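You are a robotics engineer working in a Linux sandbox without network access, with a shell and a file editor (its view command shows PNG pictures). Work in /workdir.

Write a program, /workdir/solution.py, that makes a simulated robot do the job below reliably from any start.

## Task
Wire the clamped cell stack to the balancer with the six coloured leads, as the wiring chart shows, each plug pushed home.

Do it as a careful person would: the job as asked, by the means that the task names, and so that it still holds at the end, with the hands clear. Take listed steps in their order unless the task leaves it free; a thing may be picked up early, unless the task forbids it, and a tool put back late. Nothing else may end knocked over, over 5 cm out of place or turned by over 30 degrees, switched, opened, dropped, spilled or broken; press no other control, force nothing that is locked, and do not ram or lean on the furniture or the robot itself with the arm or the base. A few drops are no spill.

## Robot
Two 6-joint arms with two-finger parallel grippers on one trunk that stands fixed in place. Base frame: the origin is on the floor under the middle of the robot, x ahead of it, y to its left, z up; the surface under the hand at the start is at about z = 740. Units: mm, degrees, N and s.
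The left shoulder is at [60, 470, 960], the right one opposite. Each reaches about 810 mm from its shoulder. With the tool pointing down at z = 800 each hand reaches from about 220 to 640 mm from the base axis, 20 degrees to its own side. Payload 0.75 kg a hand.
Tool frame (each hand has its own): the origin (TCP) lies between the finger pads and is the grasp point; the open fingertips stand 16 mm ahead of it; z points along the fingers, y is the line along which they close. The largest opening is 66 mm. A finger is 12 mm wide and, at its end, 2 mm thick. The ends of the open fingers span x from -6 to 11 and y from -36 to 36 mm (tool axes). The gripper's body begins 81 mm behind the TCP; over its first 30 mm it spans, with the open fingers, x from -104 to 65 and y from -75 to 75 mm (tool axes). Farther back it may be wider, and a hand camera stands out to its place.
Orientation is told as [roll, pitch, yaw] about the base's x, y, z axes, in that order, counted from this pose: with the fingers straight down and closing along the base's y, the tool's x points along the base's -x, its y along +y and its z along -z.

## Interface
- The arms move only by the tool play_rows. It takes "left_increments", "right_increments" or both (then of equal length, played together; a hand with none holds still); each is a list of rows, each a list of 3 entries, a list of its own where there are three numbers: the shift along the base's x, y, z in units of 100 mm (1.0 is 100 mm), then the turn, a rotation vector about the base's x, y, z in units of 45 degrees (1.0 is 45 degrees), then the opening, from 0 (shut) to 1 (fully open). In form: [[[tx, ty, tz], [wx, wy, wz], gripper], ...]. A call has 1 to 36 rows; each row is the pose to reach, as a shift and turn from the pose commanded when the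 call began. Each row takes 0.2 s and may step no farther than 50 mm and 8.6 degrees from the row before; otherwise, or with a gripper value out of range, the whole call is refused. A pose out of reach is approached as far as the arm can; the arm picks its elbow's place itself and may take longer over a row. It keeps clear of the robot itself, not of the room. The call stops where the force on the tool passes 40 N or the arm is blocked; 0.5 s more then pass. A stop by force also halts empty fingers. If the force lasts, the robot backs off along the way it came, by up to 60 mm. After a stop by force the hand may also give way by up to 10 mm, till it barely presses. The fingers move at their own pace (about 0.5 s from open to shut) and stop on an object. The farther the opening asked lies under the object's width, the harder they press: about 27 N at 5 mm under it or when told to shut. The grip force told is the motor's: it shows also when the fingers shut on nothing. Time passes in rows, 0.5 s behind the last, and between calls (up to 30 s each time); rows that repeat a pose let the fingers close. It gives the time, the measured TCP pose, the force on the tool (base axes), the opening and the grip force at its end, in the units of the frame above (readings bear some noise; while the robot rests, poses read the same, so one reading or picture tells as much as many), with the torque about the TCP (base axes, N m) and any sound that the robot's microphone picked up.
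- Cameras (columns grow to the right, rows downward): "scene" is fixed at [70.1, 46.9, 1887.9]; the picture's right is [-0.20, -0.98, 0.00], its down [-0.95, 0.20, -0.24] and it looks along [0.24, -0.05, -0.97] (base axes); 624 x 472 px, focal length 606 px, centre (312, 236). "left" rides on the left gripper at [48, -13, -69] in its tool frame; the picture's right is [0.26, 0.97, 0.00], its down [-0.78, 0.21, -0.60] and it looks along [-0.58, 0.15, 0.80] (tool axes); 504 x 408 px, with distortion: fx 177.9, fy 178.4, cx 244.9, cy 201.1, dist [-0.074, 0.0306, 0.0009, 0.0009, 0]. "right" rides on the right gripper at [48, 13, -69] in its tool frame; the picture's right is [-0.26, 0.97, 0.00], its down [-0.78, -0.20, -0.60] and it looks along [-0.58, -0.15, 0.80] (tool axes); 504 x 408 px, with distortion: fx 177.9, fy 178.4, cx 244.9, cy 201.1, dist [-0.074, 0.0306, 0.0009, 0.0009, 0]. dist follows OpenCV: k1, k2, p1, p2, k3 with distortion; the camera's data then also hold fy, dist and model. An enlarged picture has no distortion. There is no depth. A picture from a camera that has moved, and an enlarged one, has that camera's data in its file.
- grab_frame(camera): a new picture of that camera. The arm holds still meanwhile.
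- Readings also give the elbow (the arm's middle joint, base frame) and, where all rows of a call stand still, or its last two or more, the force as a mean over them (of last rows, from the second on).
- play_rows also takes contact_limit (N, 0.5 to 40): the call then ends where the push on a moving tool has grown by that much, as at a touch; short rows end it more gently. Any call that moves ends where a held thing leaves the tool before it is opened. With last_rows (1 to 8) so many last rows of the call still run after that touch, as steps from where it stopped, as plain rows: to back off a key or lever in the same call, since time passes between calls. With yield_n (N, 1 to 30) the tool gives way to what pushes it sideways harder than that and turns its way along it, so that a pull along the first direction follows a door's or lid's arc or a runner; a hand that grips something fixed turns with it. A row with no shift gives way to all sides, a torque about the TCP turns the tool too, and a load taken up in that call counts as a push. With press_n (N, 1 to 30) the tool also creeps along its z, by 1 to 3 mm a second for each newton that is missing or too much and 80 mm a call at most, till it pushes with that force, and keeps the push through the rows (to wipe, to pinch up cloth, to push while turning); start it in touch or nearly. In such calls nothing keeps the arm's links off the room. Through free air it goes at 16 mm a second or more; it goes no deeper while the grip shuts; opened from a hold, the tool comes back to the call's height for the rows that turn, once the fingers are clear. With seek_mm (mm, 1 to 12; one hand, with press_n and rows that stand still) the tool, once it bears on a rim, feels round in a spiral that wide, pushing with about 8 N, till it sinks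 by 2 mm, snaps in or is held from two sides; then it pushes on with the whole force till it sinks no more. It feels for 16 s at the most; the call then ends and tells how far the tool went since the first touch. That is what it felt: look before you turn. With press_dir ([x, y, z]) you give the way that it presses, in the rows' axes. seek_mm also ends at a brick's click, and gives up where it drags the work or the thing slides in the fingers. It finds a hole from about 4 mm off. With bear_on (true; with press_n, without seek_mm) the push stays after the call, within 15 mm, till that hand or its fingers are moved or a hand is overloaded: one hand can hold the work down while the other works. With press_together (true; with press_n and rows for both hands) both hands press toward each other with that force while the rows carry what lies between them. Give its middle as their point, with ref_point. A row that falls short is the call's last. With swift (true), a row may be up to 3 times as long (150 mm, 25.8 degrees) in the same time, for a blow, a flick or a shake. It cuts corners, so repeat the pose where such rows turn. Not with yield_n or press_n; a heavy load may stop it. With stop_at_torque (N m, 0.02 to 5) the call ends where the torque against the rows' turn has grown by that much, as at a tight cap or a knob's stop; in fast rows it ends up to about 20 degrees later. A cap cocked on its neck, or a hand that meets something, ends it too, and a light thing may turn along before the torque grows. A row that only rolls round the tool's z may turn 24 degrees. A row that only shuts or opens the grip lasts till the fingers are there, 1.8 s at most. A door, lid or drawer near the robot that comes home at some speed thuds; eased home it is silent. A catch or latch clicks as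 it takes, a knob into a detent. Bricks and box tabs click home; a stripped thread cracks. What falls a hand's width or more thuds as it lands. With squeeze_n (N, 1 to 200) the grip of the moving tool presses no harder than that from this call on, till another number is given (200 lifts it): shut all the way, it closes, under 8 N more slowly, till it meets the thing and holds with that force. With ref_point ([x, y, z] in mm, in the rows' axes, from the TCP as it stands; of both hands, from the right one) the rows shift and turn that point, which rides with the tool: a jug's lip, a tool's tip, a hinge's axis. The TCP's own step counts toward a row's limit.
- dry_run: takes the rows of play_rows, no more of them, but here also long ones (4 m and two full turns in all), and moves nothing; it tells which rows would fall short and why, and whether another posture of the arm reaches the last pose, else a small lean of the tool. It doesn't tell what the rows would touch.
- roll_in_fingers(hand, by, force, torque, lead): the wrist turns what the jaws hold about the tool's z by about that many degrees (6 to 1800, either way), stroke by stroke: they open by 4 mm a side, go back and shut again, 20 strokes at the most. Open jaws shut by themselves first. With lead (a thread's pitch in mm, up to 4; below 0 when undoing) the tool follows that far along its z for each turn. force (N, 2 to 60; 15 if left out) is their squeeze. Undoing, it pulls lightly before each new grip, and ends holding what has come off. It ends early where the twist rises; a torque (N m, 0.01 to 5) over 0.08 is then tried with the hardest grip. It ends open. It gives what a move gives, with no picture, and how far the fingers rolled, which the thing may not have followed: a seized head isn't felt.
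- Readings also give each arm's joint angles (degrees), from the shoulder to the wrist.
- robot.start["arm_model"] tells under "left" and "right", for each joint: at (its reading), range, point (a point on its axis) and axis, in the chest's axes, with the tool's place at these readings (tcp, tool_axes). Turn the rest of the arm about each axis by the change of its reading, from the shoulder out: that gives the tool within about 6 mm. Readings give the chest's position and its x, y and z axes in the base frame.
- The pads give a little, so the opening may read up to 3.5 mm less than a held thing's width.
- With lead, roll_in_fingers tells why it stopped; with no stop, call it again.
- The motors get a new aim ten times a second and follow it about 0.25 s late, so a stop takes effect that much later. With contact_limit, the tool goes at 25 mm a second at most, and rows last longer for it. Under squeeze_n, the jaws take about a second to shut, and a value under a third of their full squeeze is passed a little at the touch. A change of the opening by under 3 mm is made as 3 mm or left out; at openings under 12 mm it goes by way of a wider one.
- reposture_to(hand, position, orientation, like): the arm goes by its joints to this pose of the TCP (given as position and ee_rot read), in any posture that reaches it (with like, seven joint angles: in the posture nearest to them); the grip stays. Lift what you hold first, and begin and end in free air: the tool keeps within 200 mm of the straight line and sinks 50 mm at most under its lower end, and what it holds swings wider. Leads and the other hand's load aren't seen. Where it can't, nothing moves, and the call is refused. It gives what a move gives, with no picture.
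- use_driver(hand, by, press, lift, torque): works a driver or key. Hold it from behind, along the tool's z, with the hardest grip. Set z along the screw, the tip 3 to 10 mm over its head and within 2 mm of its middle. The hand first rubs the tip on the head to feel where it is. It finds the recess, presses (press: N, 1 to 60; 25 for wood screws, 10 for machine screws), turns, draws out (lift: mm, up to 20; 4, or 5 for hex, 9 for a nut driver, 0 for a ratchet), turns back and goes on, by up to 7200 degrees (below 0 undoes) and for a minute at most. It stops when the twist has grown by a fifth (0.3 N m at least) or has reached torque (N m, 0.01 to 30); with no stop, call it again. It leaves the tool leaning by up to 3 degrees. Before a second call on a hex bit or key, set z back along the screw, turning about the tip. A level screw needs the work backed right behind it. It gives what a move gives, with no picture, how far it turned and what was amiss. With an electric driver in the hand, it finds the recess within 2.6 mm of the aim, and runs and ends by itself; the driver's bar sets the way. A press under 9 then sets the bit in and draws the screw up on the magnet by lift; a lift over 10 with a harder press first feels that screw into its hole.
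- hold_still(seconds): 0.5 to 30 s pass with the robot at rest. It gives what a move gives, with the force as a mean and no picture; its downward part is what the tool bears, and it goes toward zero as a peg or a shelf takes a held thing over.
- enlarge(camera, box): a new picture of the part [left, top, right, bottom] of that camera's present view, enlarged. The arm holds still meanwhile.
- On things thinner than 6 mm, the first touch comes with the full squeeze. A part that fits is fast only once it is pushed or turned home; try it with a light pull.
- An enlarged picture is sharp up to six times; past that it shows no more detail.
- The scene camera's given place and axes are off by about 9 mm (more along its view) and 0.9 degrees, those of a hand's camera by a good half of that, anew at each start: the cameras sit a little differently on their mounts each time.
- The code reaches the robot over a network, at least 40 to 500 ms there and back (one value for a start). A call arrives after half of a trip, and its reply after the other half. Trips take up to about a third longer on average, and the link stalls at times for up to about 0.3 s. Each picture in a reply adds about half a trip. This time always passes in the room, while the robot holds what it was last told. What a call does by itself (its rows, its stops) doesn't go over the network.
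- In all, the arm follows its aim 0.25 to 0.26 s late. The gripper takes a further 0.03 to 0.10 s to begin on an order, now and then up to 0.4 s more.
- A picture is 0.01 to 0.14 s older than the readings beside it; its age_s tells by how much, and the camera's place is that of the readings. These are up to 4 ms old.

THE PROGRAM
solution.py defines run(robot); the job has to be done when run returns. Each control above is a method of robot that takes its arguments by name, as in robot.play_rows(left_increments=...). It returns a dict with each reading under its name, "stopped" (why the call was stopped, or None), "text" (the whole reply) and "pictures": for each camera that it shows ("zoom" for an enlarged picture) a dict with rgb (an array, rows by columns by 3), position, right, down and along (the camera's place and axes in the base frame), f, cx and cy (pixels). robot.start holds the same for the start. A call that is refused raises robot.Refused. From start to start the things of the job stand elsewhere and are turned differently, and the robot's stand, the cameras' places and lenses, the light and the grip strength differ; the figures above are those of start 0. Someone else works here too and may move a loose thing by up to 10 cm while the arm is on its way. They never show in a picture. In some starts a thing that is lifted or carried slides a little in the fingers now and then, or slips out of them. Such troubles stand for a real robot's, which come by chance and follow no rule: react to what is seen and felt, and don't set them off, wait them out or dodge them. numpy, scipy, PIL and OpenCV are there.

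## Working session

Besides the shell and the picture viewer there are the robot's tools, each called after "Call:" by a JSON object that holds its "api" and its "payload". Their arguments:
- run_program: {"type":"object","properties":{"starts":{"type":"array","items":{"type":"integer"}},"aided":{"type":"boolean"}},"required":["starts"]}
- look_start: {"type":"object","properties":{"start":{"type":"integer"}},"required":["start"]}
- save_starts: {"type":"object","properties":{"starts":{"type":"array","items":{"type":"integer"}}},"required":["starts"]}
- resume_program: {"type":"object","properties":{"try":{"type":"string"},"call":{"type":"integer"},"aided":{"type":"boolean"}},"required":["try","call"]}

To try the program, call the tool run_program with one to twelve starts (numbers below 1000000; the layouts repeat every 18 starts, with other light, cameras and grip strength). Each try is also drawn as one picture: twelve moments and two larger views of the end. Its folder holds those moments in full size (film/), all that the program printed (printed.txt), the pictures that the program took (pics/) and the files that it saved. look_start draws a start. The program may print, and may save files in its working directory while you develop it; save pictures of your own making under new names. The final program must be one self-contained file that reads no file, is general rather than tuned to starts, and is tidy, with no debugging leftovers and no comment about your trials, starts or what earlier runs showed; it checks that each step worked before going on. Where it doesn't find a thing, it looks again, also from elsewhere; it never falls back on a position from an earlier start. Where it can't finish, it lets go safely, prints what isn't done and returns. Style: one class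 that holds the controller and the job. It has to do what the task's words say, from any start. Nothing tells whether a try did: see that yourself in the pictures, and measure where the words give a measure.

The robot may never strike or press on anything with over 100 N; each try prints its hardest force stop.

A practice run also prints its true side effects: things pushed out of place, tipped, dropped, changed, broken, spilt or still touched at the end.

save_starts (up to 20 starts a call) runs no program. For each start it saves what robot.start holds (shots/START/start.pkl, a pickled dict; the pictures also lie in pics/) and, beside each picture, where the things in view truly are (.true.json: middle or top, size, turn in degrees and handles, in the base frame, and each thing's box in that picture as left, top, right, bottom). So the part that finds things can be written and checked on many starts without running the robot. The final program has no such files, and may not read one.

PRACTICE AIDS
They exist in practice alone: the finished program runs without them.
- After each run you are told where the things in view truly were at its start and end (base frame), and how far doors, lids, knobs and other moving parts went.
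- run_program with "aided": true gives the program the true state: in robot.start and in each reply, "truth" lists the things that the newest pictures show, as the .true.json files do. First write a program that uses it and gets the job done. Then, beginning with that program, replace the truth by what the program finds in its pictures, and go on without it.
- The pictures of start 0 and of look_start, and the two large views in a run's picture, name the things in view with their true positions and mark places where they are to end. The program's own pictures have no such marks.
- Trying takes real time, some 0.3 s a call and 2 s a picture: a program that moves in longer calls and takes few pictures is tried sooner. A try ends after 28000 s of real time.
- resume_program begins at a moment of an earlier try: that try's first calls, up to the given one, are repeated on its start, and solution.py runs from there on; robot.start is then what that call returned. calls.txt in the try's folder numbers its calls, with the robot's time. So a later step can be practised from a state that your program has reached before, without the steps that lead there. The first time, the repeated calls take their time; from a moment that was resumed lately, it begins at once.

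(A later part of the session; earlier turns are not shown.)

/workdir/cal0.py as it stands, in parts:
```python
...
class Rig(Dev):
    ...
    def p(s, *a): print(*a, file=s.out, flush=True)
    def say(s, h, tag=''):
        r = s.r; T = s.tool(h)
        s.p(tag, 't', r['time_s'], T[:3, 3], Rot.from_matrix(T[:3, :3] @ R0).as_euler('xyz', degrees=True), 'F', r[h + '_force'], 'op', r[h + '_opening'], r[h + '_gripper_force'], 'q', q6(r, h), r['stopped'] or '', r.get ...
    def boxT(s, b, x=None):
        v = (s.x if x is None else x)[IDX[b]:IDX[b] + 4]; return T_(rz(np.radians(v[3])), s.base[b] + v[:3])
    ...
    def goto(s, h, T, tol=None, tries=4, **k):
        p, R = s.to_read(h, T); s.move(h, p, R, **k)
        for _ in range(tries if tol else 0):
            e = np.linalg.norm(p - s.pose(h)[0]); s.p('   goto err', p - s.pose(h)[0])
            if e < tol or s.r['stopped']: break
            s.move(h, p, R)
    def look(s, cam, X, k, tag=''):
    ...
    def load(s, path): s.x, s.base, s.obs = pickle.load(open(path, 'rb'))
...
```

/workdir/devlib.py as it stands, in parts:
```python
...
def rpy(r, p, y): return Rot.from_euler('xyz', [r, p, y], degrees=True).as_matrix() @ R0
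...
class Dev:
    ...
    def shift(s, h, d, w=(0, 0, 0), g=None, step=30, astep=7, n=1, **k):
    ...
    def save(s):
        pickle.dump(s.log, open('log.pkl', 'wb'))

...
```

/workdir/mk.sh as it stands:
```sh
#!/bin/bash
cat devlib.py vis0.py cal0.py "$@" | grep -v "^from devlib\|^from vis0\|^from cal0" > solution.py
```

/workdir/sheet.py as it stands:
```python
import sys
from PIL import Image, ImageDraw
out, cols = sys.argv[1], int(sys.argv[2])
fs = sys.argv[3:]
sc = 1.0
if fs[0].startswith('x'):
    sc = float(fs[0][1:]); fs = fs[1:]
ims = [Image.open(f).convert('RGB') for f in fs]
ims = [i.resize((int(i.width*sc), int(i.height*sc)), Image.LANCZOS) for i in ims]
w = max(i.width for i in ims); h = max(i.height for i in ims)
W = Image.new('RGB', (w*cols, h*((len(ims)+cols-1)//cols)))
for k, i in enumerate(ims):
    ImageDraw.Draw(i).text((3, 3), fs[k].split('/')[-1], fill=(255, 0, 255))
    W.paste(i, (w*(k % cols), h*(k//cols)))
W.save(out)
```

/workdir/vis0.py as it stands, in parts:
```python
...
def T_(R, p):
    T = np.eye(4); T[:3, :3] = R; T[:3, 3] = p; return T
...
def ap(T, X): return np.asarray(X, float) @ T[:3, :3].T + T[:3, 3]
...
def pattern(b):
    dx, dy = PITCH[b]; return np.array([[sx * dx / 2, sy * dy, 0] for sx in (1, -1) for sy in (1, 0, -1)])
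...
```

View /workdir/tmp/a.png

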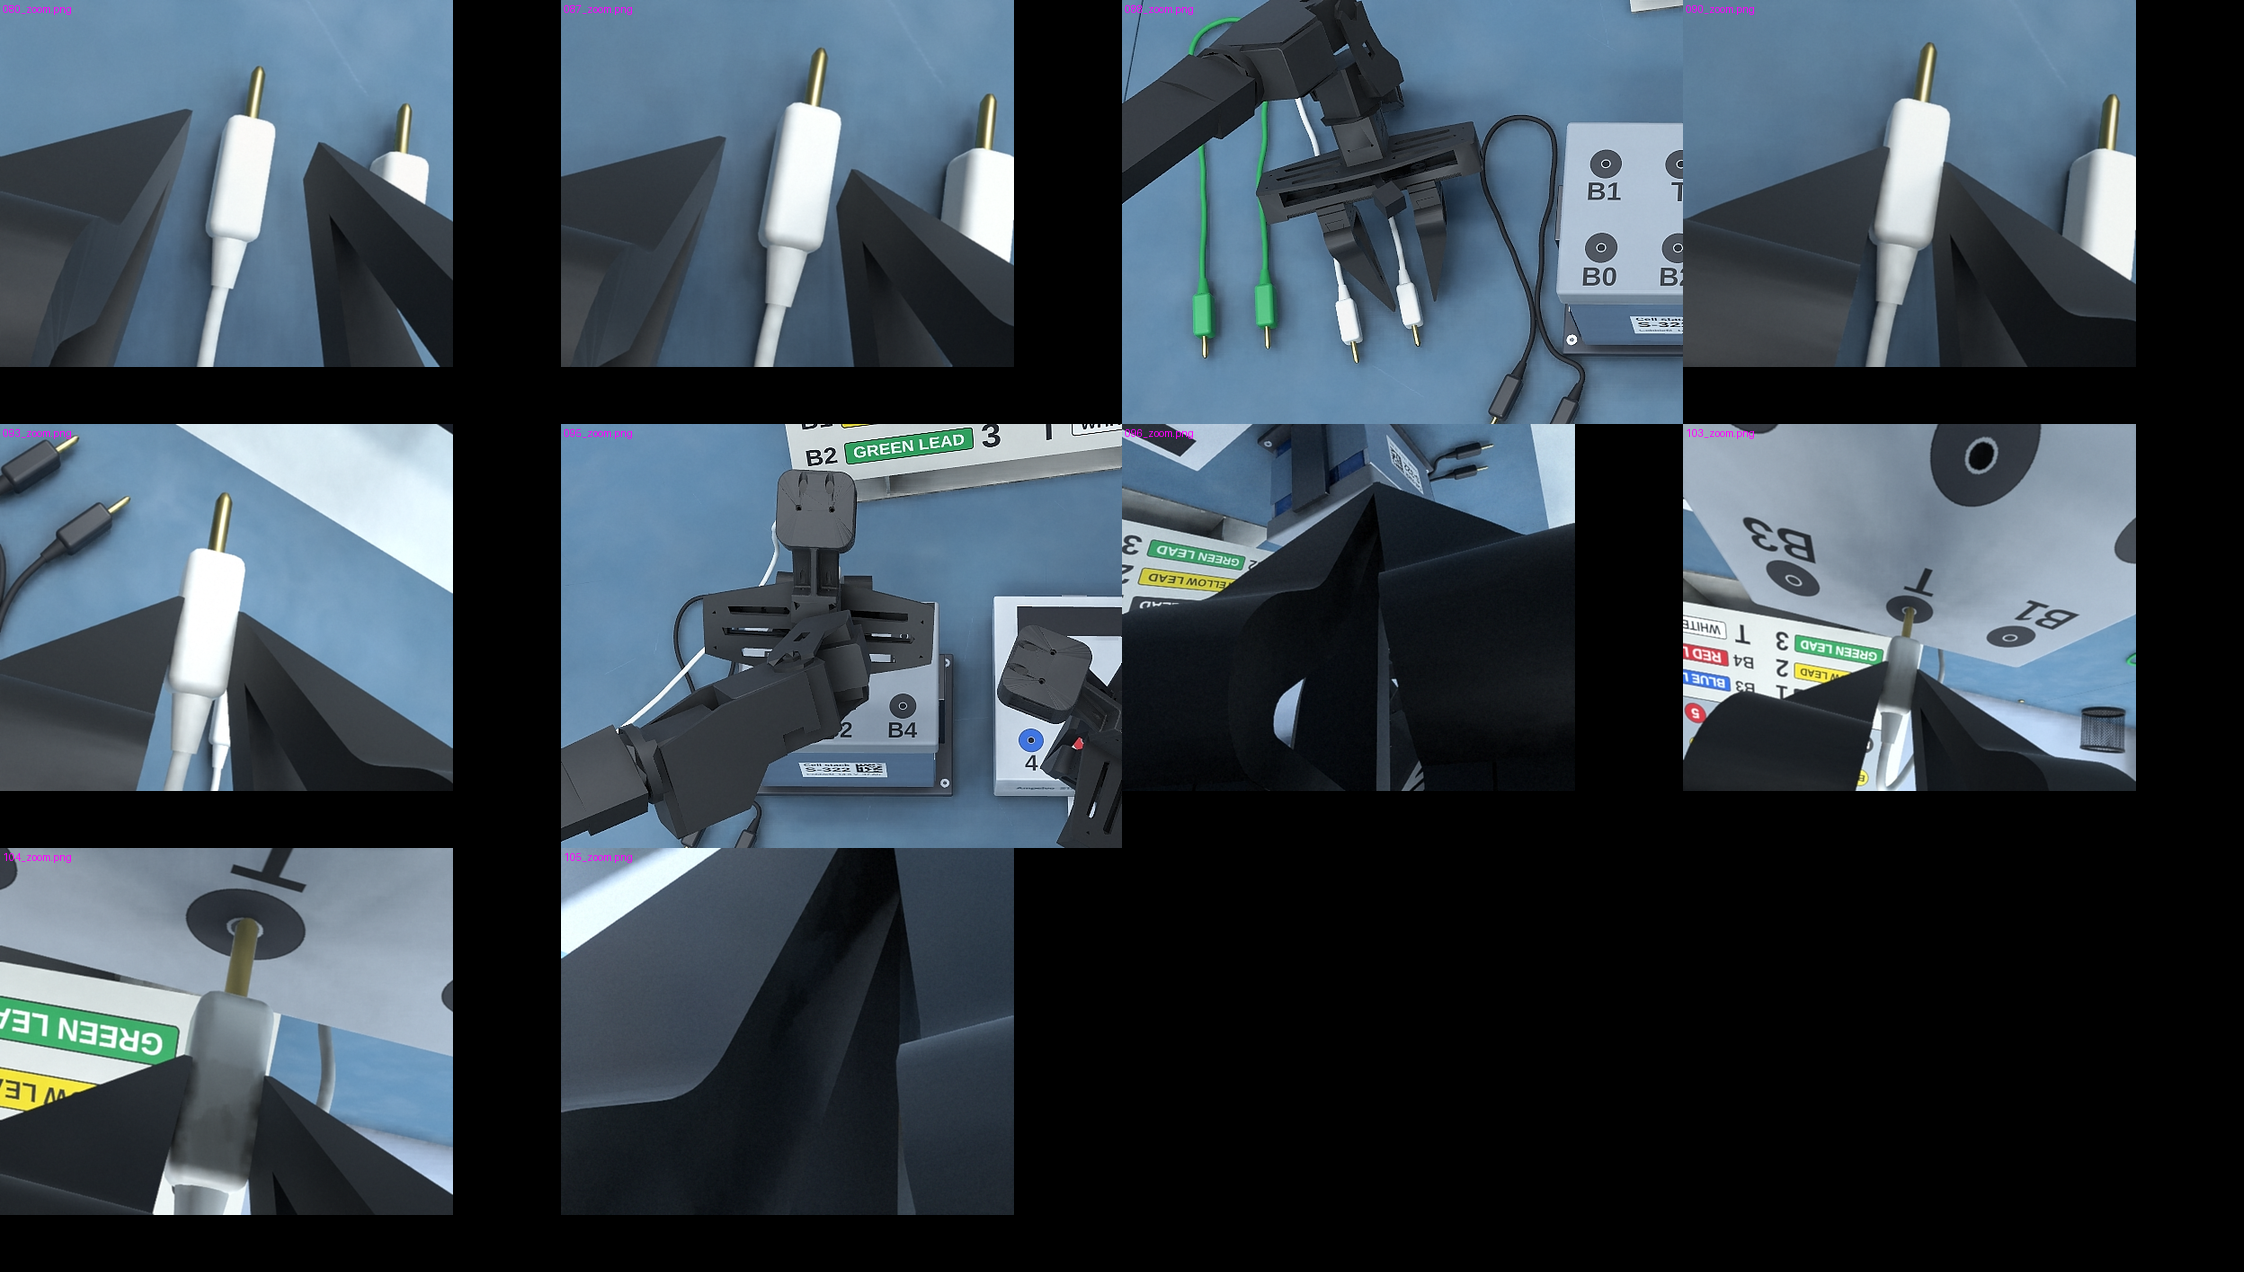

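```bash
cd /workdir; tail -1 runs/007_start8/calls.txt; cat > e5.py <<'EOF'
def run(robot):
    d = Rig(robot); d.cam = pickle.load(open('/workdir/shots/8/start.pkl','rb'))['pictures']; d.load('/workdir/runs/006_start8/cal.pkl')
    d.r = robot.hold_still(seconds=0.5); h = 'left'
    S = ap(d.boxT('stack'), pattern('stack')[1])
    d.goto('right', T_(rpy(0, -55, 80), [420, -160, 900]), g=1)
    d.look('right', S + [0, 0, 50], 2)
    for i in range(10):
        d.shift(h, [0, 0, -3], n=3); d.say(h, i)
        if i % 2: d.look(h, S + [0, 0, 12], 4)
        d.p([t for t in d.truth if t['name'] == 'white plug' and t['centre'][2] > 800], d.r['text'].split('chest axes')[1][50:])
    d.look('right', S + [0, 0, 20], 5)
    d.shift(h, [0, 0, 0], g=0.4, n=3); d.say(h)
    d.shift(h, [-50, 0, 50], step=10); d.say(h)
    d.look(h, S + [0, 0, 30], 2)
    d.goto(h, T_(rpy(0, 0, 0), [300, 300, 1000]))
    d.look('right', S + [0, 0, 50], 1.5); d.look('scene', S + [0, 100, 0], 2)
    d.p(d.truth)
    d.save()
EOF
./mk.sh e5.py
```

```text
86 125.0 s enlarge
```

Call:
{"api": "resume_program", "payload": {"try": "007_start8", "call": 86, "aided": true}}

```text
start 8: the program ran to its end; ended at 154 s after 25 calls; force stops 0; side effects: none; picture: runs/008_start8/film.png
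truly, at the start (base frame, mm): green lead middle [541.0, 384.0, 743.0]; green plug middle [397.0, 382.0, 746.0], turned -80.0 degrees; green plug middle [404.0, 339.0, 746.0], turned -80.0 degrees; white lead middle [536.0, 297.0, 743.0]; white plug middle [393.0, 278.0, 746.0], turned -74.0 degrees; white plug middle [405.0, 236.0, 746.0], turned -74.0 degrees; black lead middle [460.0, 155.0, 743.0]; black plug middle [337.0, 163.0, 746.0], turned -112.0 degrees; black plug middle [321.0, 122.0, 746.0], turned -112.0 degrees; blue lead middle [438.0, -282.0, 743.0]; blue plug middle [295.0, -262.0, 746.0], turned -89.0 degrees; blue plug middle [295.0, -306.0, 746.0], turned -89.0 degrees; red lead middle [460.0, -365.0, 743.0]; red plug middle [315.0, -355.0, 746.0], turned -85.0 degrees; red plug middle [319.0, -399.0, 746.0], turned -85.0 degrees; yellow lead middle [545.0, -458.0, 743.0]
truly, at the end (base frame, mm): green lead middle [541.0, 384.0, 743.0]; green plug middle [397.0, 382.0, 746.0], turned -80.0 degrees; green plug middle [404.0, 339.0, 746.0], turned -80.0 degrees; white lead middle [500.0, 114.0, 805.0]; white plug middle [392.0, 278.0, 746.0], turned -115.0 degrees; white plug middle [467.0, 35.0, 881.0], turned -91.0 degrees; black lead middle [460.0, 155.0, 743.0]; black plug middle [337.0, 163.0, 746.0], turned -112.0 degrees; black plug middle [321.0, 122.0, 746.0], turned -112.0 degrees; blue lead middle [438.0, -282.0, 743.0]; blue plug middle [295.0, -262.0, 746.0], turned -89.0 degrees; blue plug middle [295.0, -306.0, 746.0], turned -89.0 degrees; red lead middle [460.0, -365.0, 743.0]; red plug middle [315.0, -355.0, 746.0], turned -85.0 degrees; red plug middle [319.0, -399.0, 746.0], turned -85.0 degrees; yellow lead middle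 [545.0, -458.0, 743.0]
```

```bash
cd /workdir; cut -c1-400 runs/008_start8/out.txt; python3 sheet.py tmp/a.png 4 x0.9 $(ls runs/008_start8/pics/*.png | tail -10)
```

```text
0 t 129.9 [455.31  38.48 905.78] [  0.58 -44.86  -0.53] F [-2.1, 2.4, 1.9] op 11.9 32.6 q [ 58.9  36.   76.9 -47.2  51.6  89.7]  
[{'name': 'white plug', 'centre': [466.0, 35.0, 891.0], 'size': [13.0, 13.0, 60.0], 'yaw': -90.0, 'tilt': 2, 'foot_top_z': [861.0, 921.0]}] 0]]
1 t 131.4 [455.89  37.77 905.46] [  0.51 -44.97  -0.65] F [-0.7, 0.0, 3.9] op 11.8 33.1 q [ 58.9  36.1  76.9 -47.4  51.4  89.9]  
[{'name': 'white plug', 'centre': [467.0, 35.0, 891.0], 'size': [13.0, 13.0, 60.0], 'yaw': -90.0, 'tilt': 2, 'foot_top_z': [860.0, 921.0]}] 0]]
2 t 133.2 [456.58  38.13 903.27] [  0.63 -45.05  -0.78] F [-1.7, 1.5, 5.1] op 11.8 32.7 q [ 58.9  36.4  76.9 -47.6  51.2  90. ]  
[{'name': 'white plug', 'centre': [467.0, 35.0, 891.0], 'size': [13.0, 13.0, 60.0], 'yaw': -90.0, 'tilt': 2, 'foot_top_z': [860.0, 921.0]}] 0]]
3 t 134.7 [456.78  38.02 902.78] [  0.52 -45.07  -0.57] F [-2.2, 0.7, 7.5] op 11.8 33.4 q [ 58.9  36.4  77.  -47.8  51.2  90.3]  
[{'name': 'white plug', 'centre': [468.0, 35.0, 888.0], 'size': [13.0, 13.0, 60.0], 'yaw': -90.0, 'tilt': 1, 'foot_top_z': [858.0, 918.0]}] 02, 0.0001, 1.0]]
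4 t 136.6 [456.87  37.76 901.5 ] [  0.23 -45.31  -0.3 ] F [-3.1, 0.4, 8.6] op 11.8 33.0 q [ 58.9  36.5  77.2 -48.2  50.9  91. ]  
[{'name': 'white plug', 'centre': [468.0, 35.0, 888.0], 'size': [13.0, 13.0, 60.0], 'yaw': -90.0, 'tilt': 1, 'foot_top_z': [858.0, 918.0]}] 02, 0.0001, 1.0]]
5 t 138.0 [456.66  37.81 897.3 ] [  0.34 -45.29  -0.53] F [-0.8, -0.1, 6.7] op 11.8 33.2 q [ 58.9  36.8  77.6 -48.6  50.4  91.4]  
[{'name': 'white plug', 'centre': [468.0, 35.0, 883.0], 'size': [13.0, 13.0, 60.0], 'yaw': -90.0, 'tilt': 2, 'foot_top_z': [852.0, 913.0]}] 0.0, 1.0]]
6 t 139.9 [456.75  37.78 896.8 ] [  0.25 -45.4   -0.55] F [-2.6, 0.8, 9.2] op 11.8 33.3 q [ 58.9  36.8  77.6 -48.7  50.3  91.6]  
[{'name': 'white plug', 'centre': [468.0, 35.0, 883.0], 'size': [13.0, 13.0, 60.0], 'yaw': -90.0, 'tilt': 2, 'foot_top_z': [852.0, 913.0]}] 02, 0.0001, 1.0]]
7 t 141.3 [456.64  37.53 896.23] [  0.28 -45.6   -0.58] F [-5.2, 2.7, 12.0] op 11.8 32.7 q [ 59.   36.9  77.7 -49.2  50.3  92. ]  
[{'name': 'white plug', 'centre': [468.0, 35.0, 882.0], 'size': [13.0, 13.0, 60.0], 'yaw': -90.0, 'tilt': 1, 'foot_top_z': [852.0, 912.0]}] 03, 0.0001, 1.0]]
8 t 143.2 [456.54  37.69 895.67] [  0.31 -45.81  -0.62] F [-6.2, 3.8, 13.4] op 11.8 32.8 q [ 59.   36.9  77.9 -49.6  50.1  92.4]  
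[{'name': 'white plug', 'centre': [468.0, 35.0, 882.0], 'size': [13.0, 13.0, 60.0], 'yaw': -90.0, 'tilt': 1, 'foot_top_z': [852.0, 912.0]}] 04, 0.0001, 1.0]]
9 t 144.6 [456.63  37.54 895.6 ] [  0.13 -46.04  -0.34] F [-6.2, 3.6, 14.8] op 11.8 33.0 q [ 59.1  36.9  78.  -49.9  50.1  93. ]  
[{'name': 'white plug', 'centre': [468.0, 35.0, 881.0], 'size': [13.0, 13.0, 60.0], 'yaw': -90.0, 'tilt': 2, 'foot_top_z': [851.0, 911.0]}] 04, 0.0002, 1.0]]
 t 147.3 [454.82  36.35 880.97] [  0.59 -45.06  -1.08] F [0.9, -0.9, 3.1] op 26.8 0.0 q [ 59.1  38.2  78.2 -49.7  49.1  93.2]  
 t 149.7 [410.1   38.7  917.94] [  1.95 -44.7   -1.51] F [6.1, -9.8, -1.9] op 26.8 0.0 q [ 63.7  31.5  82.6 -47.8  54.9  93.5]  
[{'name': 'green lead', 'centre': [541.0, 384.0, 743.0], 'corners': [[424.0, 387.0, 746.0], [432.0, 343.0, 746.0], [641.0, 388.0, 742.0], [630.0, 420.0, 742.0]], 'top_z': 746.0}, {'name': 'green plug', 'centre': [397.0, 382.0, 746.0], 'size': [13.0, 13.0, 60.0], 'yaw': -80.0, 'tilt': 90, 'foot_top_z': [740.0, 753.0]}, {'name': 'green plug', 'centre': [404.0, 339.0, 746.0], 'size': [13.0, 13.0, 60.
```

View /workdir/tmp/a.png

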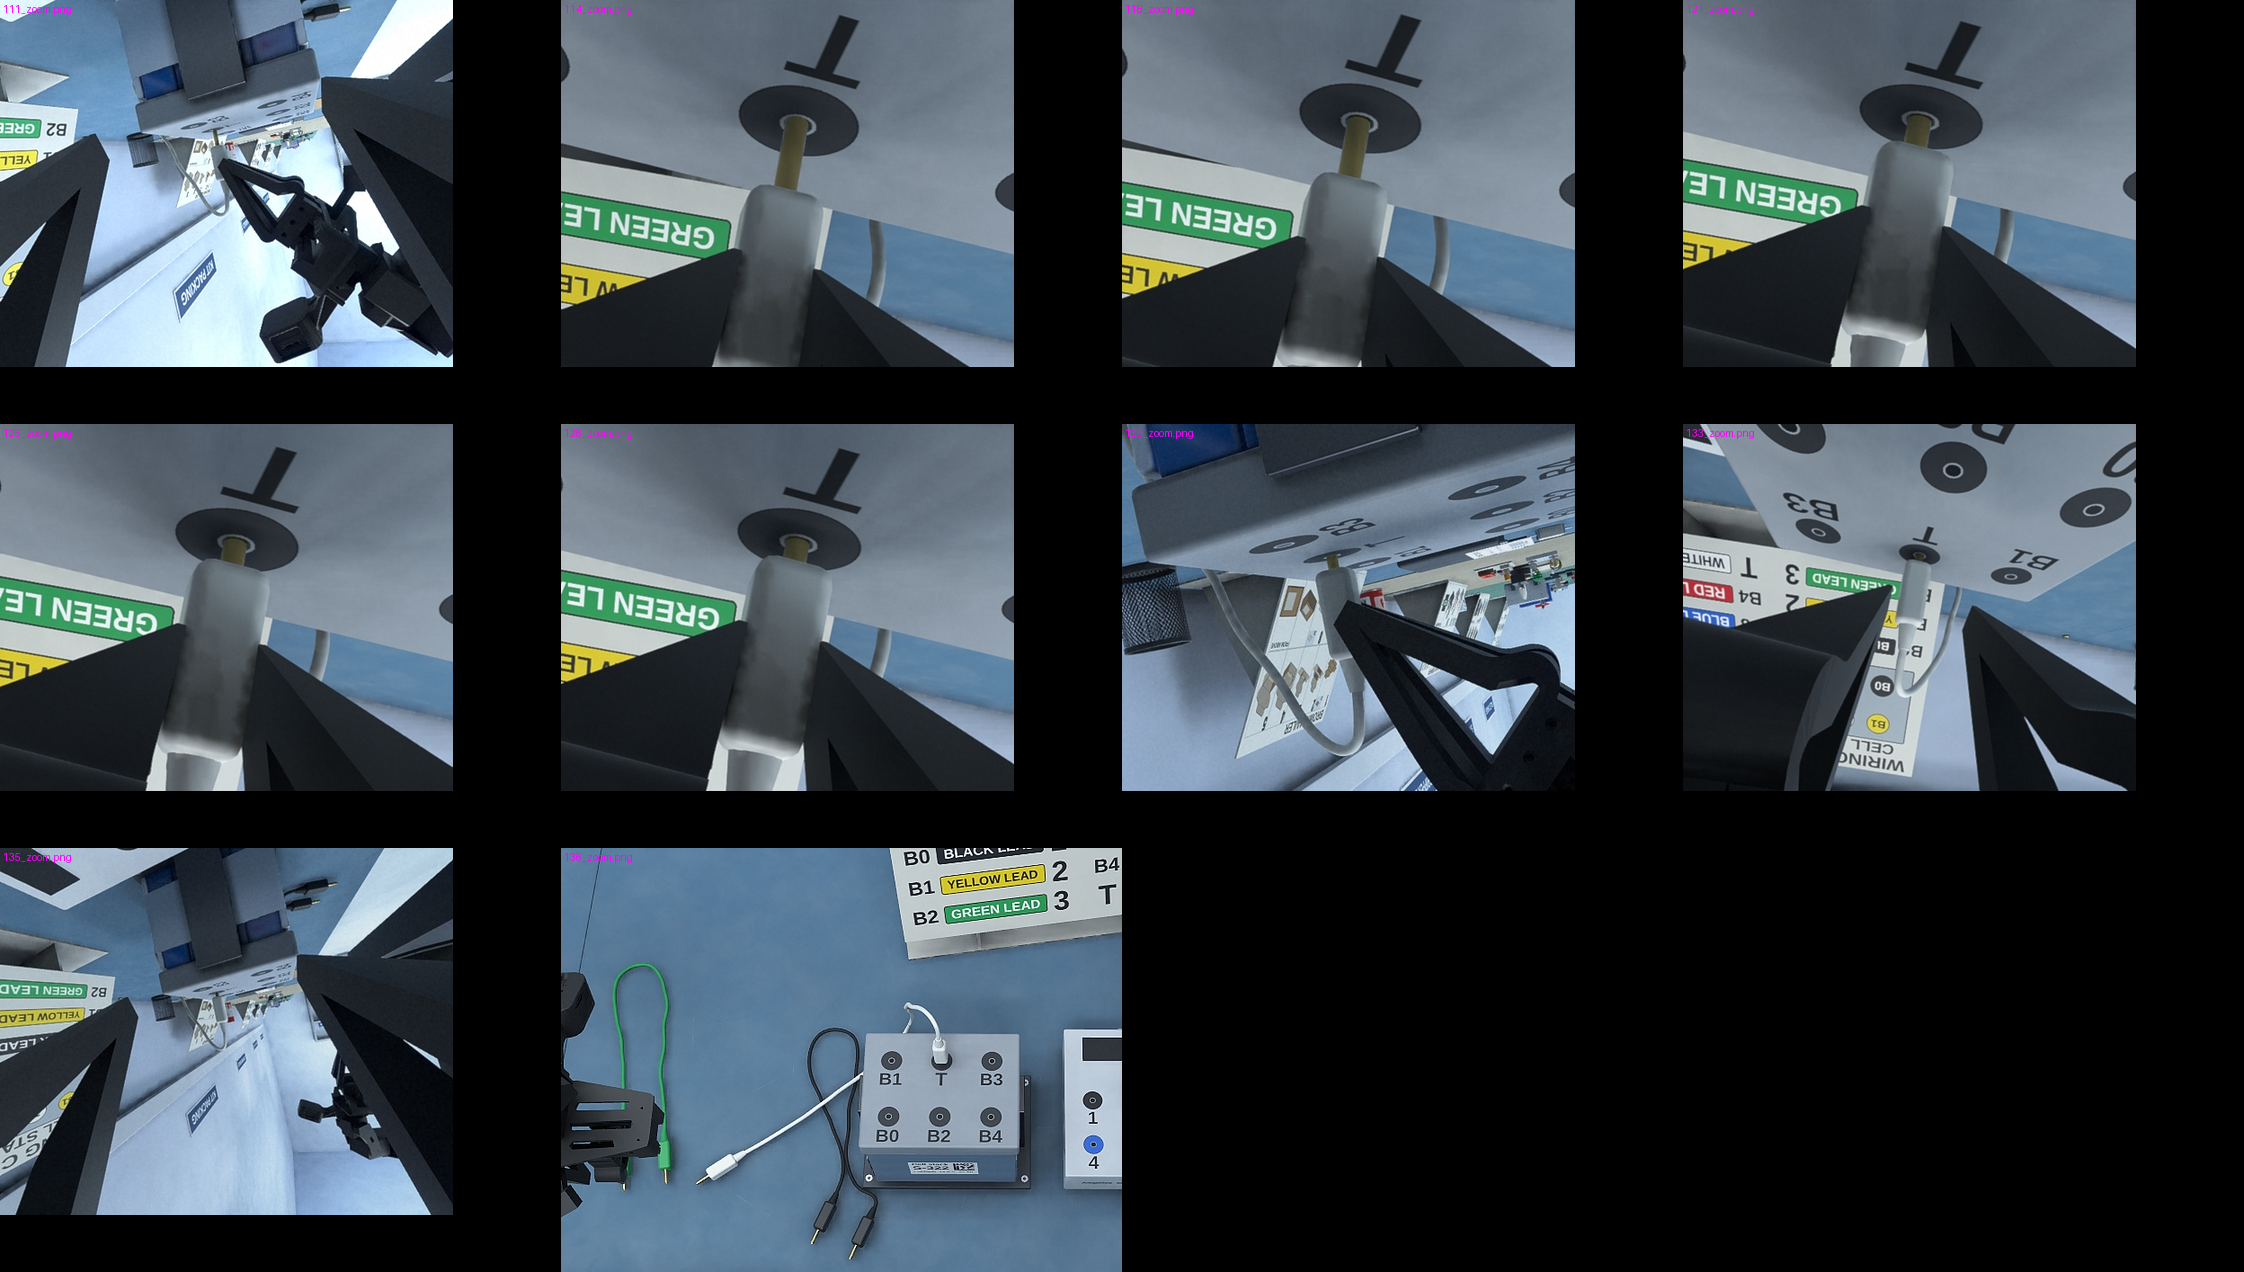

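```bash
cd /workdir; tail -9 runs/008_start8/calls.txt; cat > e6.py <<'EOF'
def run(robot):
    d = Rig(robot); d.cam = pickle.load(open('/workdir/shots/8/start.pkl','rb'))['pictures']; d.load('/workdir/runs/006_start8/cal.pkl')
    d.r = robot.hold_still(seconds=0.5); h = 'left'
    S = ap(d.boxT('stack'), pattern('stack')[1])
    def tr(): d.p('    ', [(t['centre'], t['tilt']) for t in d.truth if t['name'] == 'white plug' and t['centre'][2] > 800], [l for l in d.r['text'].split('\n') if not l.startswith(('left', 'right', 'chest', 'time'))])
    for i in range(4):
        d.shift(h, [3, -1.5, -1], n=3); d.say(h, i); d.look(h, S + [0, 0, 12], 4); tr()
    for i in range(7):
        d.shift(h, [1, -.5, -4], n=3); d.say(h, i); d.look(h, S + [0, 0, 12], 4); tr()
    d.save()
EOF
./mk.sh e6.py
```

```text
103 144.6 s play_rows
104 145.0 s enlarge
105 145.5 s enlarge
106 147.3 s play_rows
107 149.7 s play_rows
108 150.0 s enlarge
109 153.0 s play_rows
110 153.3 s enlarge
111 153.8 s enlarge
```

Call:
{"api": "resume_program", "payload": {"try": "008_start8", "call": 105, "aided": true}}

```text
start 8: the program ran to its end; ended at 168 s after 23 calls; force stops 2, the hardest at 40 N; side effects: wi white lead b is still touched; picture: runs/009_start8/film.png
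truly, at the start (base frame, mm): green lead middle [541.0, 384.0, 743.0]; green plug middle [397.0, 382.0, 746.0], turned -80.0 degrees; green plug middle [404.0, 339.0, 746.0], turned -80.0 degrees; white lead middle [536.0, 297.0, 743.0]; white plug middle [393.0, 278.0, 746.0], turned -74.0 degrees; white plug middle [405.0, 236.0, 746.0], turned -74.0 degrees; black lead middle [460.0, 155.0, 743.0]; black plug middle [337.0, 163.0, 746.0], turned -112.0 degrees; black plug middle [321.0, 122.0, 746.0], turned -112.0 degrees; blue lead middle [438.0, -282.0, 743.0]; blue plug middle [295.0, -262.0, 746.0], turned -89.0 degrees; blue plug middle [295.0, -306.0, 746.0], turned -89.0 degrees; red lead middle [460.0, -365.0, 743.0]; red plug middle [315.0, -355.0, 746.0], turned -85.0 degrees; red plug middle [319.0, -399.0, 746.0], turned -85.0 degrees; yellow lead middle [545.0, -458.0, 743.0]
truly, at the end (base frame, mm): green lead middle [541.0, 384.0, 743.0]; green plug middle [397.0, 382.0, 746.0], turned -80.0 degrees; green plug middle [404.0, 339.0, 746.0], turned -80.0 degrees; white lead middle [500.0, 114.0, 804.0]; white plug middle [392.0, 278.0, 746.0], turned -114.0 degrees; white plug middle [468.0, 34.0, 881.0], turned -89.0 degrees; black lead middle [460.0, 155.0, 743.0]; black plug middle [337.0, 163.0, 746.0], turned -112.0 degrees; black plug middle [321.0, 122.0, 746.0], turned -112.0 degrees; blue lead middle [438.0, -282.0, 743.0]; blue plug middle [295.0, -262.0, 746.0], turned -89.0 degrees; blue plug middle [295.0, -306.0, 746.0], turned -89.0 degrees; red lead middle [460.0, -365.0, 743.0]; red plug middle [315.0, -355.0, 746.0], turned -85.0 degrees; red plug middle [319.0, -399.0, 746.0], turned -85.0 degrees; yellow lead middle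 [545.0, -458.0, 743.0]
STOPPED stopped in row 3 (left hand): the force on the tool passed its limit at 40 N (the readings are from after the stop); the commanded pose is now the measured one
STOPPED stopped in row 3 (left hand): the force on the tool passed its limit at 40 N (the readings are from after the stop); the commanded pose is now the measured one
```

```bash
cd /workdir; cut -c1-400 runs/009_start8/out.txt; python3 sheet.py tmp/a.png 6 x0.6 $(ls runs/009_start8/pics/*.png | tail -11)
```

```text
0 t 148.4 [456.93  37.25 894.83] [  0.33 -46.02  -0.33] F [-16.8, 18.3, 16.6] op 11.9 33.1 q [ 59.1  37.2  77.7 -49.9  50.3  92.9]  
     [([468.0, 35.0, 881.0], 2)] []
1 t 150.3 [457.64  36.42 894.95] [  0.82 -45.89  -0.41] F [-21.8, 23.8, 20.3] op 11.9 32.7 q [ 59.1  37.6  76.9 -49.4  51.   92.3]  
     [([468.0, 34.0, 881.0], 3)] []
2 t 152.1 [457.26  36.84 895.41] [  1.32 -45.85  -0.5 ] F [-0.8, 2.0, 1.1] op 11.9 32.6 q [ 59.2  37.7  76.6 -49.3  51.7  92.1] stopped in row 3 (left hand): the force on the tool passed its limit at 40 N (the readings are from after the stop); the commanded pose is now the measured one 
     [([468.0, 34.0, 881.0], 3)] ['stops so far: 1, the hardest at 40 N', 'stopped in row 3 (left hand): the force on the tool passed its limit at 40 N (the readings are from after the stop); the commanded pose is now the measured one']
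3 t 154.0 [457.38  36.8  895.4 ] [  1.49 -45.63  -0.46] F [-11.4, 15.0, 2.5] op 11.8 32.7 q [ 59.2  37.9  76.2 -49.   52.1  91.8]  
     [([468.0, 34.0, 881.0], 3)] ['stops so far: 1, the hardest at 40 N']
0 t 155.9 [457.48  36.61 895.24] [  1.68 -45.63  -0.35] F [-14.8, 18.0, 6.6] op 11.8 33.4 q [ 59.3  38.1  75.8 -48.9  52.4  91.8]  
     [([468.0, 34.0, 881.0], 3)] ['stops so far: 1, the hardest at 40 N']
1 t 157.7 [457.58  36.4  895.15] [  1.69 -45.73  -0.37] F [-18.3, 19.7, 11.0] op 11.8 33.0 q [ 59.3  38.2  75.7 -48.9  52.5  91.8]  
     [([468.0, 34.0, 881.0], 3)] ['stops so far: 1, the hardest at 40 N']
2 t 159.6 [457.68  36.17 895.01] [  1.82 -45.93  -0.29] F [-19.2, 20.1, 14.6] op 11.9 32.9 q [ 59.3  38.3  75.7 -49.2  52.6  92. ]  
     [([468.0, 34.0, 881.0], 4)] ['stops so far: 1, the hardest at 40 N']
3 t 161.7 [457.48  36.25 895.28] [  2.25 -46.1   -0.41] F [1.3, -3.3, 2.7] op 11.9 33.0 q [ 59.5  38.4  75.4 -49.4  53.1  92.2] stopped in row 3 (left hand): the force on the tool passed its limit at 40 N (the readings are from after the stop); the commanded pose is now the measured one 
     [([468.0, 34.0, 881.0], 4)] ['stops so far: 2, the hardest at 40 N', 'stopped in row 3 (left hand): the force on the tool passed its limit at 40 N (the readings are from after the stop); the commanded pose is now the measured one']
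4 t 163.6 [457.38  36.35 895.28] [  2.15 -46.11  -0.31] F [-6.2, 6.4, 3.7] op 11.8 32.8 q [ 59.5  38.4  75.5 -49.4  53.1  92.3]  
     [([468.0, 34.0, 881.0], 4)] ['stops so far: 2, the hardest at 40 N']
5 t 165.4 [457.39  36.35 895.19] [  1.93 -46.14   0.1 ] F [-8.4, 8.2, 8.4] op 11.8 33.1 q [ 59.5  38.4  75.5 -49.5  53.1  92.6]  
     [([468.0, 34.0, 881.0], 3)] ['stops so far: 2, the hardest at 40 N']
6 t 167.3 [457.48  36.33 895.02] [  1.84 -46.26   0.29] F [-15.3, 16.4, 13.0] op 11.8 33.0 q [ 59.5  38.5  75.5 -49.7  53.1  92.9]  
     [([468.0, 34.0, 881.0], 3)] ['stops so far: 2, the hardest at 40 N']
```

View /workdir/tmp/a.png

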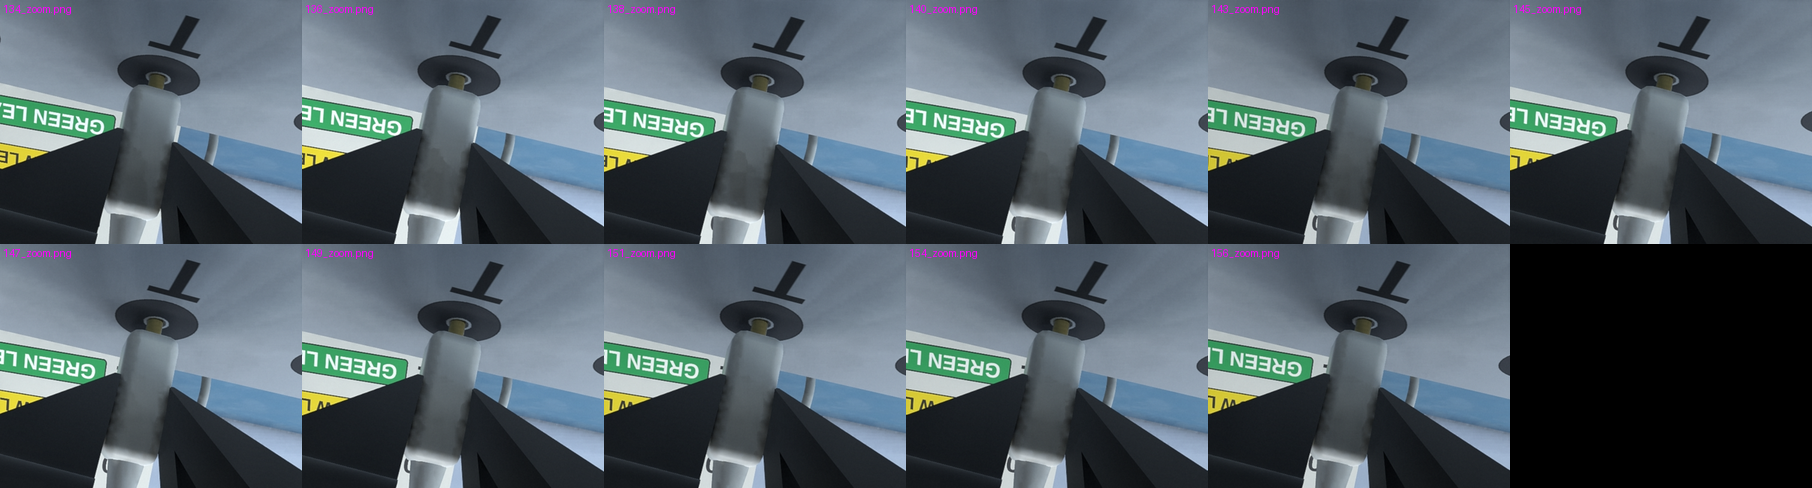

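```bash
cd /workdir; cat > e6.py <<'EOF'
def run(robot):
    d = Rig(robot); d.cam = pickle.load(open('/workdir/shots/8/start.pkl','rb'))['pictures']; d.load('/workdir/runs/006_start8/cal.pkl')
    d.r = robot.hold_still(seconds=0.5); h = 'left'
    S = ap(d.boxT('stack'), pattern('stack')[1])
    def tr(): d.p('    ', [(t['centre'], t['tilt']) for t in d.truth if t['name'] == 'white plug' and t['centre'][2] > 800], d.r[h + '_torque'], [l for l in d.r['text'].split('\n') if not l.startswith(('left', 'right', 'chest', 'time'))])
    d.shift(h, [-1.2, .9, 0], n=3); d.say(h)
    for i in range(9):
        d.shift(h, [-.25, .2, -3], n=3); d.say(h, i); d.look(h, S + [0, 0, 12], 4); tr()
    for i in range(14):
        d.shift(h, [.4, -.3, 6], n=3); d.say(h, i); d.look(h, S + [0, 0, 12], 4); tr()
    d.save()
EOF
./mk.sh e6.py
```

```text
(no output)
```

Call:
{"api": "resume_program", "payload": {"try": "008_start8", "call": 105, "aided": true}}

```text
start 8: the program ran to its end; ended at 192 s after 48 calls; force stops 0; side effects: wi white lead b is still touched; picture: runs/010_start8/film.png
truly, at the start (base frame, mm): green lead middle [541.0, 384.0, 743.0]; green plug middle [397.0, 382.0, 746.0], turned -80.0 degrees; green plug middle [404.0, 339.0, 746.0], turned -80.0 degrees; white lead middle [536.0, 297.0, 743.0]; white plug middle [393.0, 278.0, 746.0], turned -74.0 degrees; white plug middle [405.0, 236.0, 746.0], turned -74.0 degrees; black lead middle [460.0, 155.0, 743.0]; black plug middle [337.0, 163.0, 746.0], turned -112.0 degrees; black plug middle [321.0, 122.0, 746.0], turned -112.0 degrees; blue lead middle [438.0, -282.0, 743.0]; blue plug middle [295.0, -262.0, 746.0], turned -89.0 degrees; blue plug middle [295.0,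 -306.0, 746.0], turned -89.0 degrees; red lead middle [460.0, -365.0, 743.0]; red plug middle [315.0, -355.0, 746.0], turned -85.0 degrees; red plug middle [319.0, -399.0, 746.0], turned -85.0 degrees; yellow lead middle [545.0, -458.0, 743.0]
truly, at the end (base frame, mm): green lead middle [541.0, 384.0, 743.0]; green plug middle [397.0, 382.0, 746.0], turned -80.0 degrees; green plug middle [404.0, 339.0, 746.0], turned -80.0 degrees; white lead middle [499.0, 114.0, 817.0]; white plug middle [392.0, 278.0, 746.0], turned -145.0 degrees; white plug middle [468.0, 37.0, 901.0], turned -90.0 degrees; black lead middle [460.0, 155.0, 743.0]; black plug middle [337.0, 163.0, 746.0], turned -112.0 degrees; black plug middle [321.0, 122.0, 746.0], turned -112.0 degrees; blue lead middle [438.0, -282.0, 743.0]; blue plug middle [295.0, -262.0, 746.0], turned -89.0 degrees; blue plug middle [295.0, -306.0, 746.0], turned -89.0 degrees; red lead middle [460.0, -365.0, 743.0]; red plug middle [315.0, -355.0, 746.0], turned -85.0 degrees; red plug middle [319.0, -399.0, 746.0], turned -85.0 degrees; yellow lead middle [545.0, -458.0, 743.0]
```

```bash
cd /workdir; sed 's/q \[.*//' runs/010_start8/out.txt | cut -c1-200; python3 sheet.py tmp/a.png 8 x0.5 $(ls runs/010_start8/pics/*.png | tail -23)
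```

```text
 t 148.4 [456.63  37.52 895.52] [  0.14 -46.14  -0.35] F [-5.8, 1.3, 15.2] op 11.8 33.0 
0 t 149.8 [456.62  37.5  895.34] [  0.05 -46.25  -0.27] F [-7.5, 3.2, 16.4] op 11.8 32.9 
     [([468.0, 35.0, 881.0], 2)] [0.55, 0.16, 0.19] []
1 t 151.8 [456.5   37.32 894.56] [  0.   -46.56  -0.42] F [-6.7, 2.7, 18.5] op 11.9 33.2 
     [([468.0, 35.0, 881.0], 2)] [0.58, 0.2, 0.24] []
2 t 153.7 [456.59  37.28 894.49] [ -0.17 -46.78  -0.25] F [-8.6, 6.4, 21.0] op 11.9 33.5 
     [([468.0, 35.0, 880.0], 2)] [0.67, 0.19, 0.3] []
3 t 155.6 [456.69  37.25 894.3 ] [ -0.37 -46.91  -0.06] F [-12.8, 12.7, 23.3] op 11.9 33.2 
     [([468.0, 35.0, 880.0], 2)] [0.61, 0.17, 0.22] []
4 t 157.6 [456.78  37.18 894.16] [ -0.54 -47.24   0.2 ] F [-11.6, 8.3, 24.9] op 11.9 33.1 
     [([468.0, 35.0, 880.0], 2)] [0.77, 0.19, 0.32] []
5 t 159.4 [456.87  37.34 894.19] [ -0.61 -47.45   0.27] F [-11.6, 9.2, 27.2] op 11.9 32.9 
     [([468.0, 35.0, 880.0], 2)] [0.81, 0.14, 0.36] []
6 t 161.4 [456.86  37.19 894.01] [ -0.68 -47.66   0.24] F [-15.4, 12.7, 28.8] op 11.9 32.9 
     [([468.0, 35.0, 880.0], 3)] [0.84, 0.16, 0.43] []
7 t 163.3 [457.05  37.27 893.92] [ -0.76 -47.77   0.32] F [-15.3, 13.0, 29.8] op 12.0 32.8 
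     [([468.0, 35.0, 880.0], 3)] [0.86, 0.21, 0.41] []
8 t 165.2 [457.43  36.99 893.68] [ -0.8  -48.19   0.36] F [-16.6, 12.2, 33.6] op 12.0 33.1 
     [([468.0, 35.0, 880.0], 3)] [1.0, 0.11, 0.47] []
0 t 167.0 [457.42  37.07 893.67] [ -0.56 -48.26  -0.18] F [-15.9, 13.8, 26.0] op 12.0 33.4 
     [([468.0, 35.0, 880.0], 3)] [0.68, -0.21, 0.25] []
1 t 168.9 [457.44  37.33 893.72] [ -0.28 -47.91  -0.55] F [-11.2, 10.7, 22.5] op 11.9 33.5 
     [([468.0, 35.0, 880.0], 3)] [0.65, -0.34, 0.32] []
2 t 170.8 [457.35  37.63 893.91] [ -0.36 -47.4   -0.68] F [-6.0, 4.8, 16.1] op 11.9 33.1 
     [([468.0, 35.0, 880.0], 3)] [0.44, -0.42, 0.12] []
3 t 172.7 [457.57  37.36 894.11] [ -0.24 -46.76  -0.78] F [-7.0, 10.3, 12.1] op 11.9 32.9 
     [([468.0, 35.0, 880.0], 3)] [0.14, -0.44, -0.07] []
4 t 174.6 [457.58  37.53 894.19] [ -0.09 -46.45  -0.73] F [-6.4, 9.0, 9.9] op 11.9 33.1 
     [([468.0, 35.0, 880.0], 3)] [0.03, -0.43, -0.03] []
5 t 176.4 [457.51  37.56 894.31] [  0.12 -45.81  -0.84] F [-4.9, 8.2, 4.9] op 11.8 32.5 
     [([468.0, 35.0, 880.0], 3)] [-0.07, -0.4, -0.08] []
6 t 178.3 [457.42  37.73 894.47] [  0.28 -45.48  -0.89] F [-2.1, 5.3, 1.9] op 11.8 33.3 
     [([468.0, 35.0, 880.0], 3)] [-0.19, -0.36, -0.11] []
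7 t 180.2 [457.16  38.28 895.2 ] [  0.37 -44.76  -0.67] F [-2.1, 6.3, -2.6] op 11.8 33.5 
     [([468.0, 35.0, 881.0], 2)] [-0.35, -0.27, -0.11] []
8 t 182.1 [457.27  38.14 896.8 ] [  0.77 -44.62  -0.96] F [0.3, 3.4, -3.6] op 11.8 32.8 
     [([468.0, 35.0, 882.0], 2)] [-0.36, -0.26, -0.13] []
9 t 183.9 [457.39  38.12 898.99] [  1.16 -44.38  -1.22] F [1.4, 1.1, -5.3] op 11.8 33.7 
     [([468.0, 35.0, 884.0], 3)] [-0.38, -0.28, -0.08] []
10 t 185.9 [457.71  37.81 902.72] [  1.65 -44.24  -1.38] F [0.8, -0.7, -4.2] op 11.8 33.4 
     [([468.0, 35.0, 889.0], 3)] [-0.27, -0.16, -0.07] []
11 t 187.9 [457.54  38.87 905.54] [  2.05 -44.1   -1.55] F [1.8, -3.7, -4.1] op 11.8 33.1 
     [([468.0, 36.0, 891.0], 3)] [-0.17, -0.11, -0.04] []
12 t 189.8 [456.68  40.07 909.25] [  2.72 -43.73  -2.  ] F [-1.0, -0.4, -5.0] op 11.8 33.0 
     [([467.0, 37.0, 895.0], 3)] [-0.14, -0.06, -0.03] []
13 t 191.6 [457.19  39.56 914.76] [  2.72 -43.73  -1.76] F [0.6, 0.2, -4.6] op 11.8 33.2 
     [([468.0, 37.0, 900.0], 4)] [-0.13, -0.08, 0.01] []
```

View /workdir/tmp/a.png

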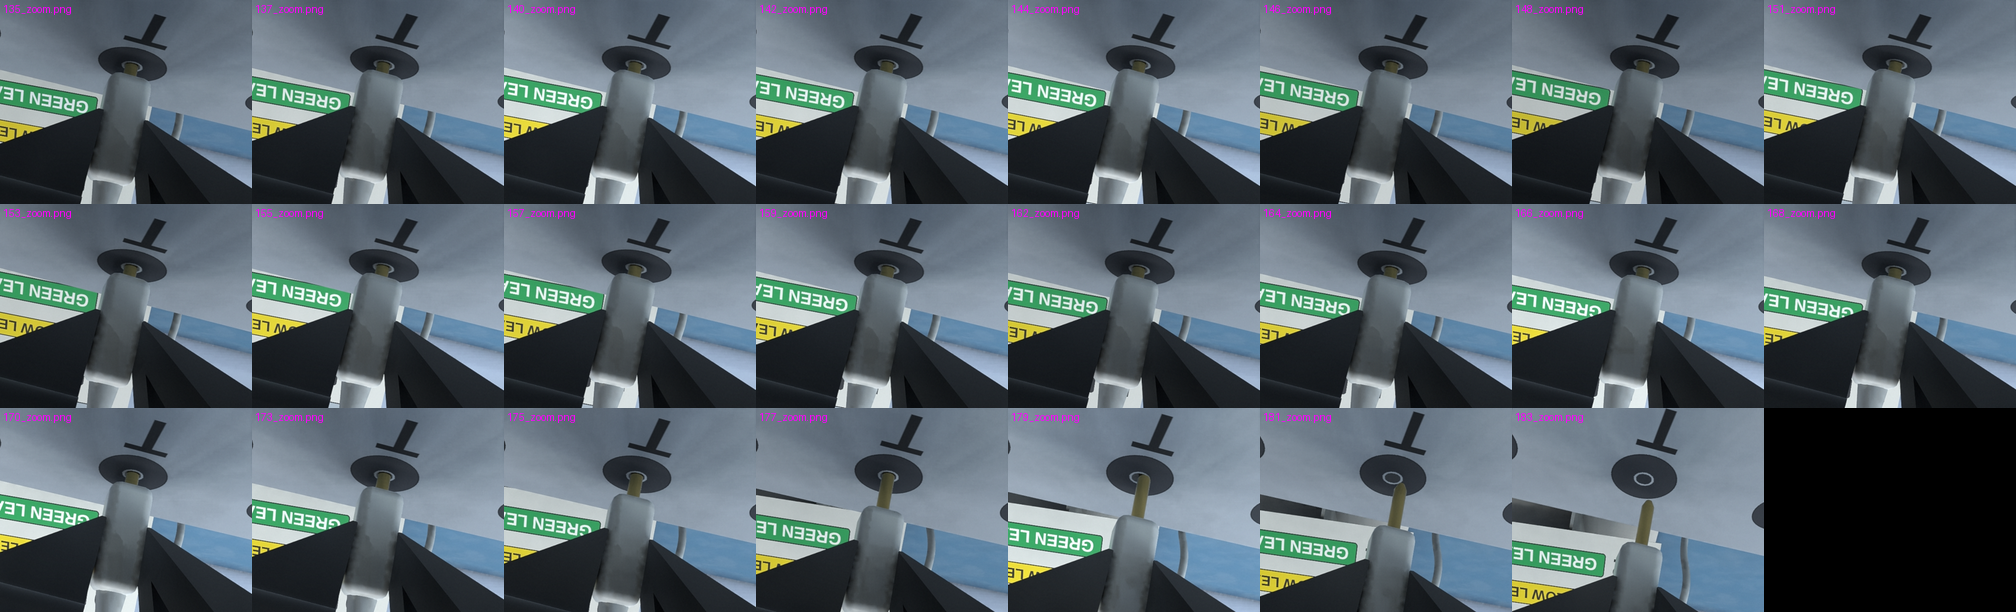

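```bash
cd /workdir; cat > e7.py <<'EOF'
def run(robot):
    d = Rig(robot); d.cam = pickle.load(open('/workdir/shots/8/start.pkl','rb'))['pictures']; d.load('/workdir/runs/006_start8/cal.pkl')
    d.r = robot.hold_still(seconds=0.5); h = 'left'
    S = ap(d.boxT('stack'), pattern('stack')[1])
    def tr(tag):
        d.say(h, tag); d.look(h, S + [0, 0, 12], 4)
        d.p('    ', [(t['centre'], t['tilt']) for t in d.truth if t['name'] == 'white plug' and t['centre'][2] > 800], d.r[h + '_torque'], [l for l in d.r['text'].split('\n') if not l.startswith(('left', 'right', 'chest', 'time'))])
    for k in MODE:
        d.shift(h, [0, 0, 0], n=15, press_dir=[0, 0, -1], **k); tr(k)
    d.r = robot.hold_still(seconds=1); tr('after')
    d.save()
EOF
echo "MODE=[dict(press_n=10,yield_n=1),dict(press_n=20,yield_n=1),dict(press_n=28,yield_n=1)]" > mode.py; ./mk.sh mode.py e7.py
```

```text
(no output)
```

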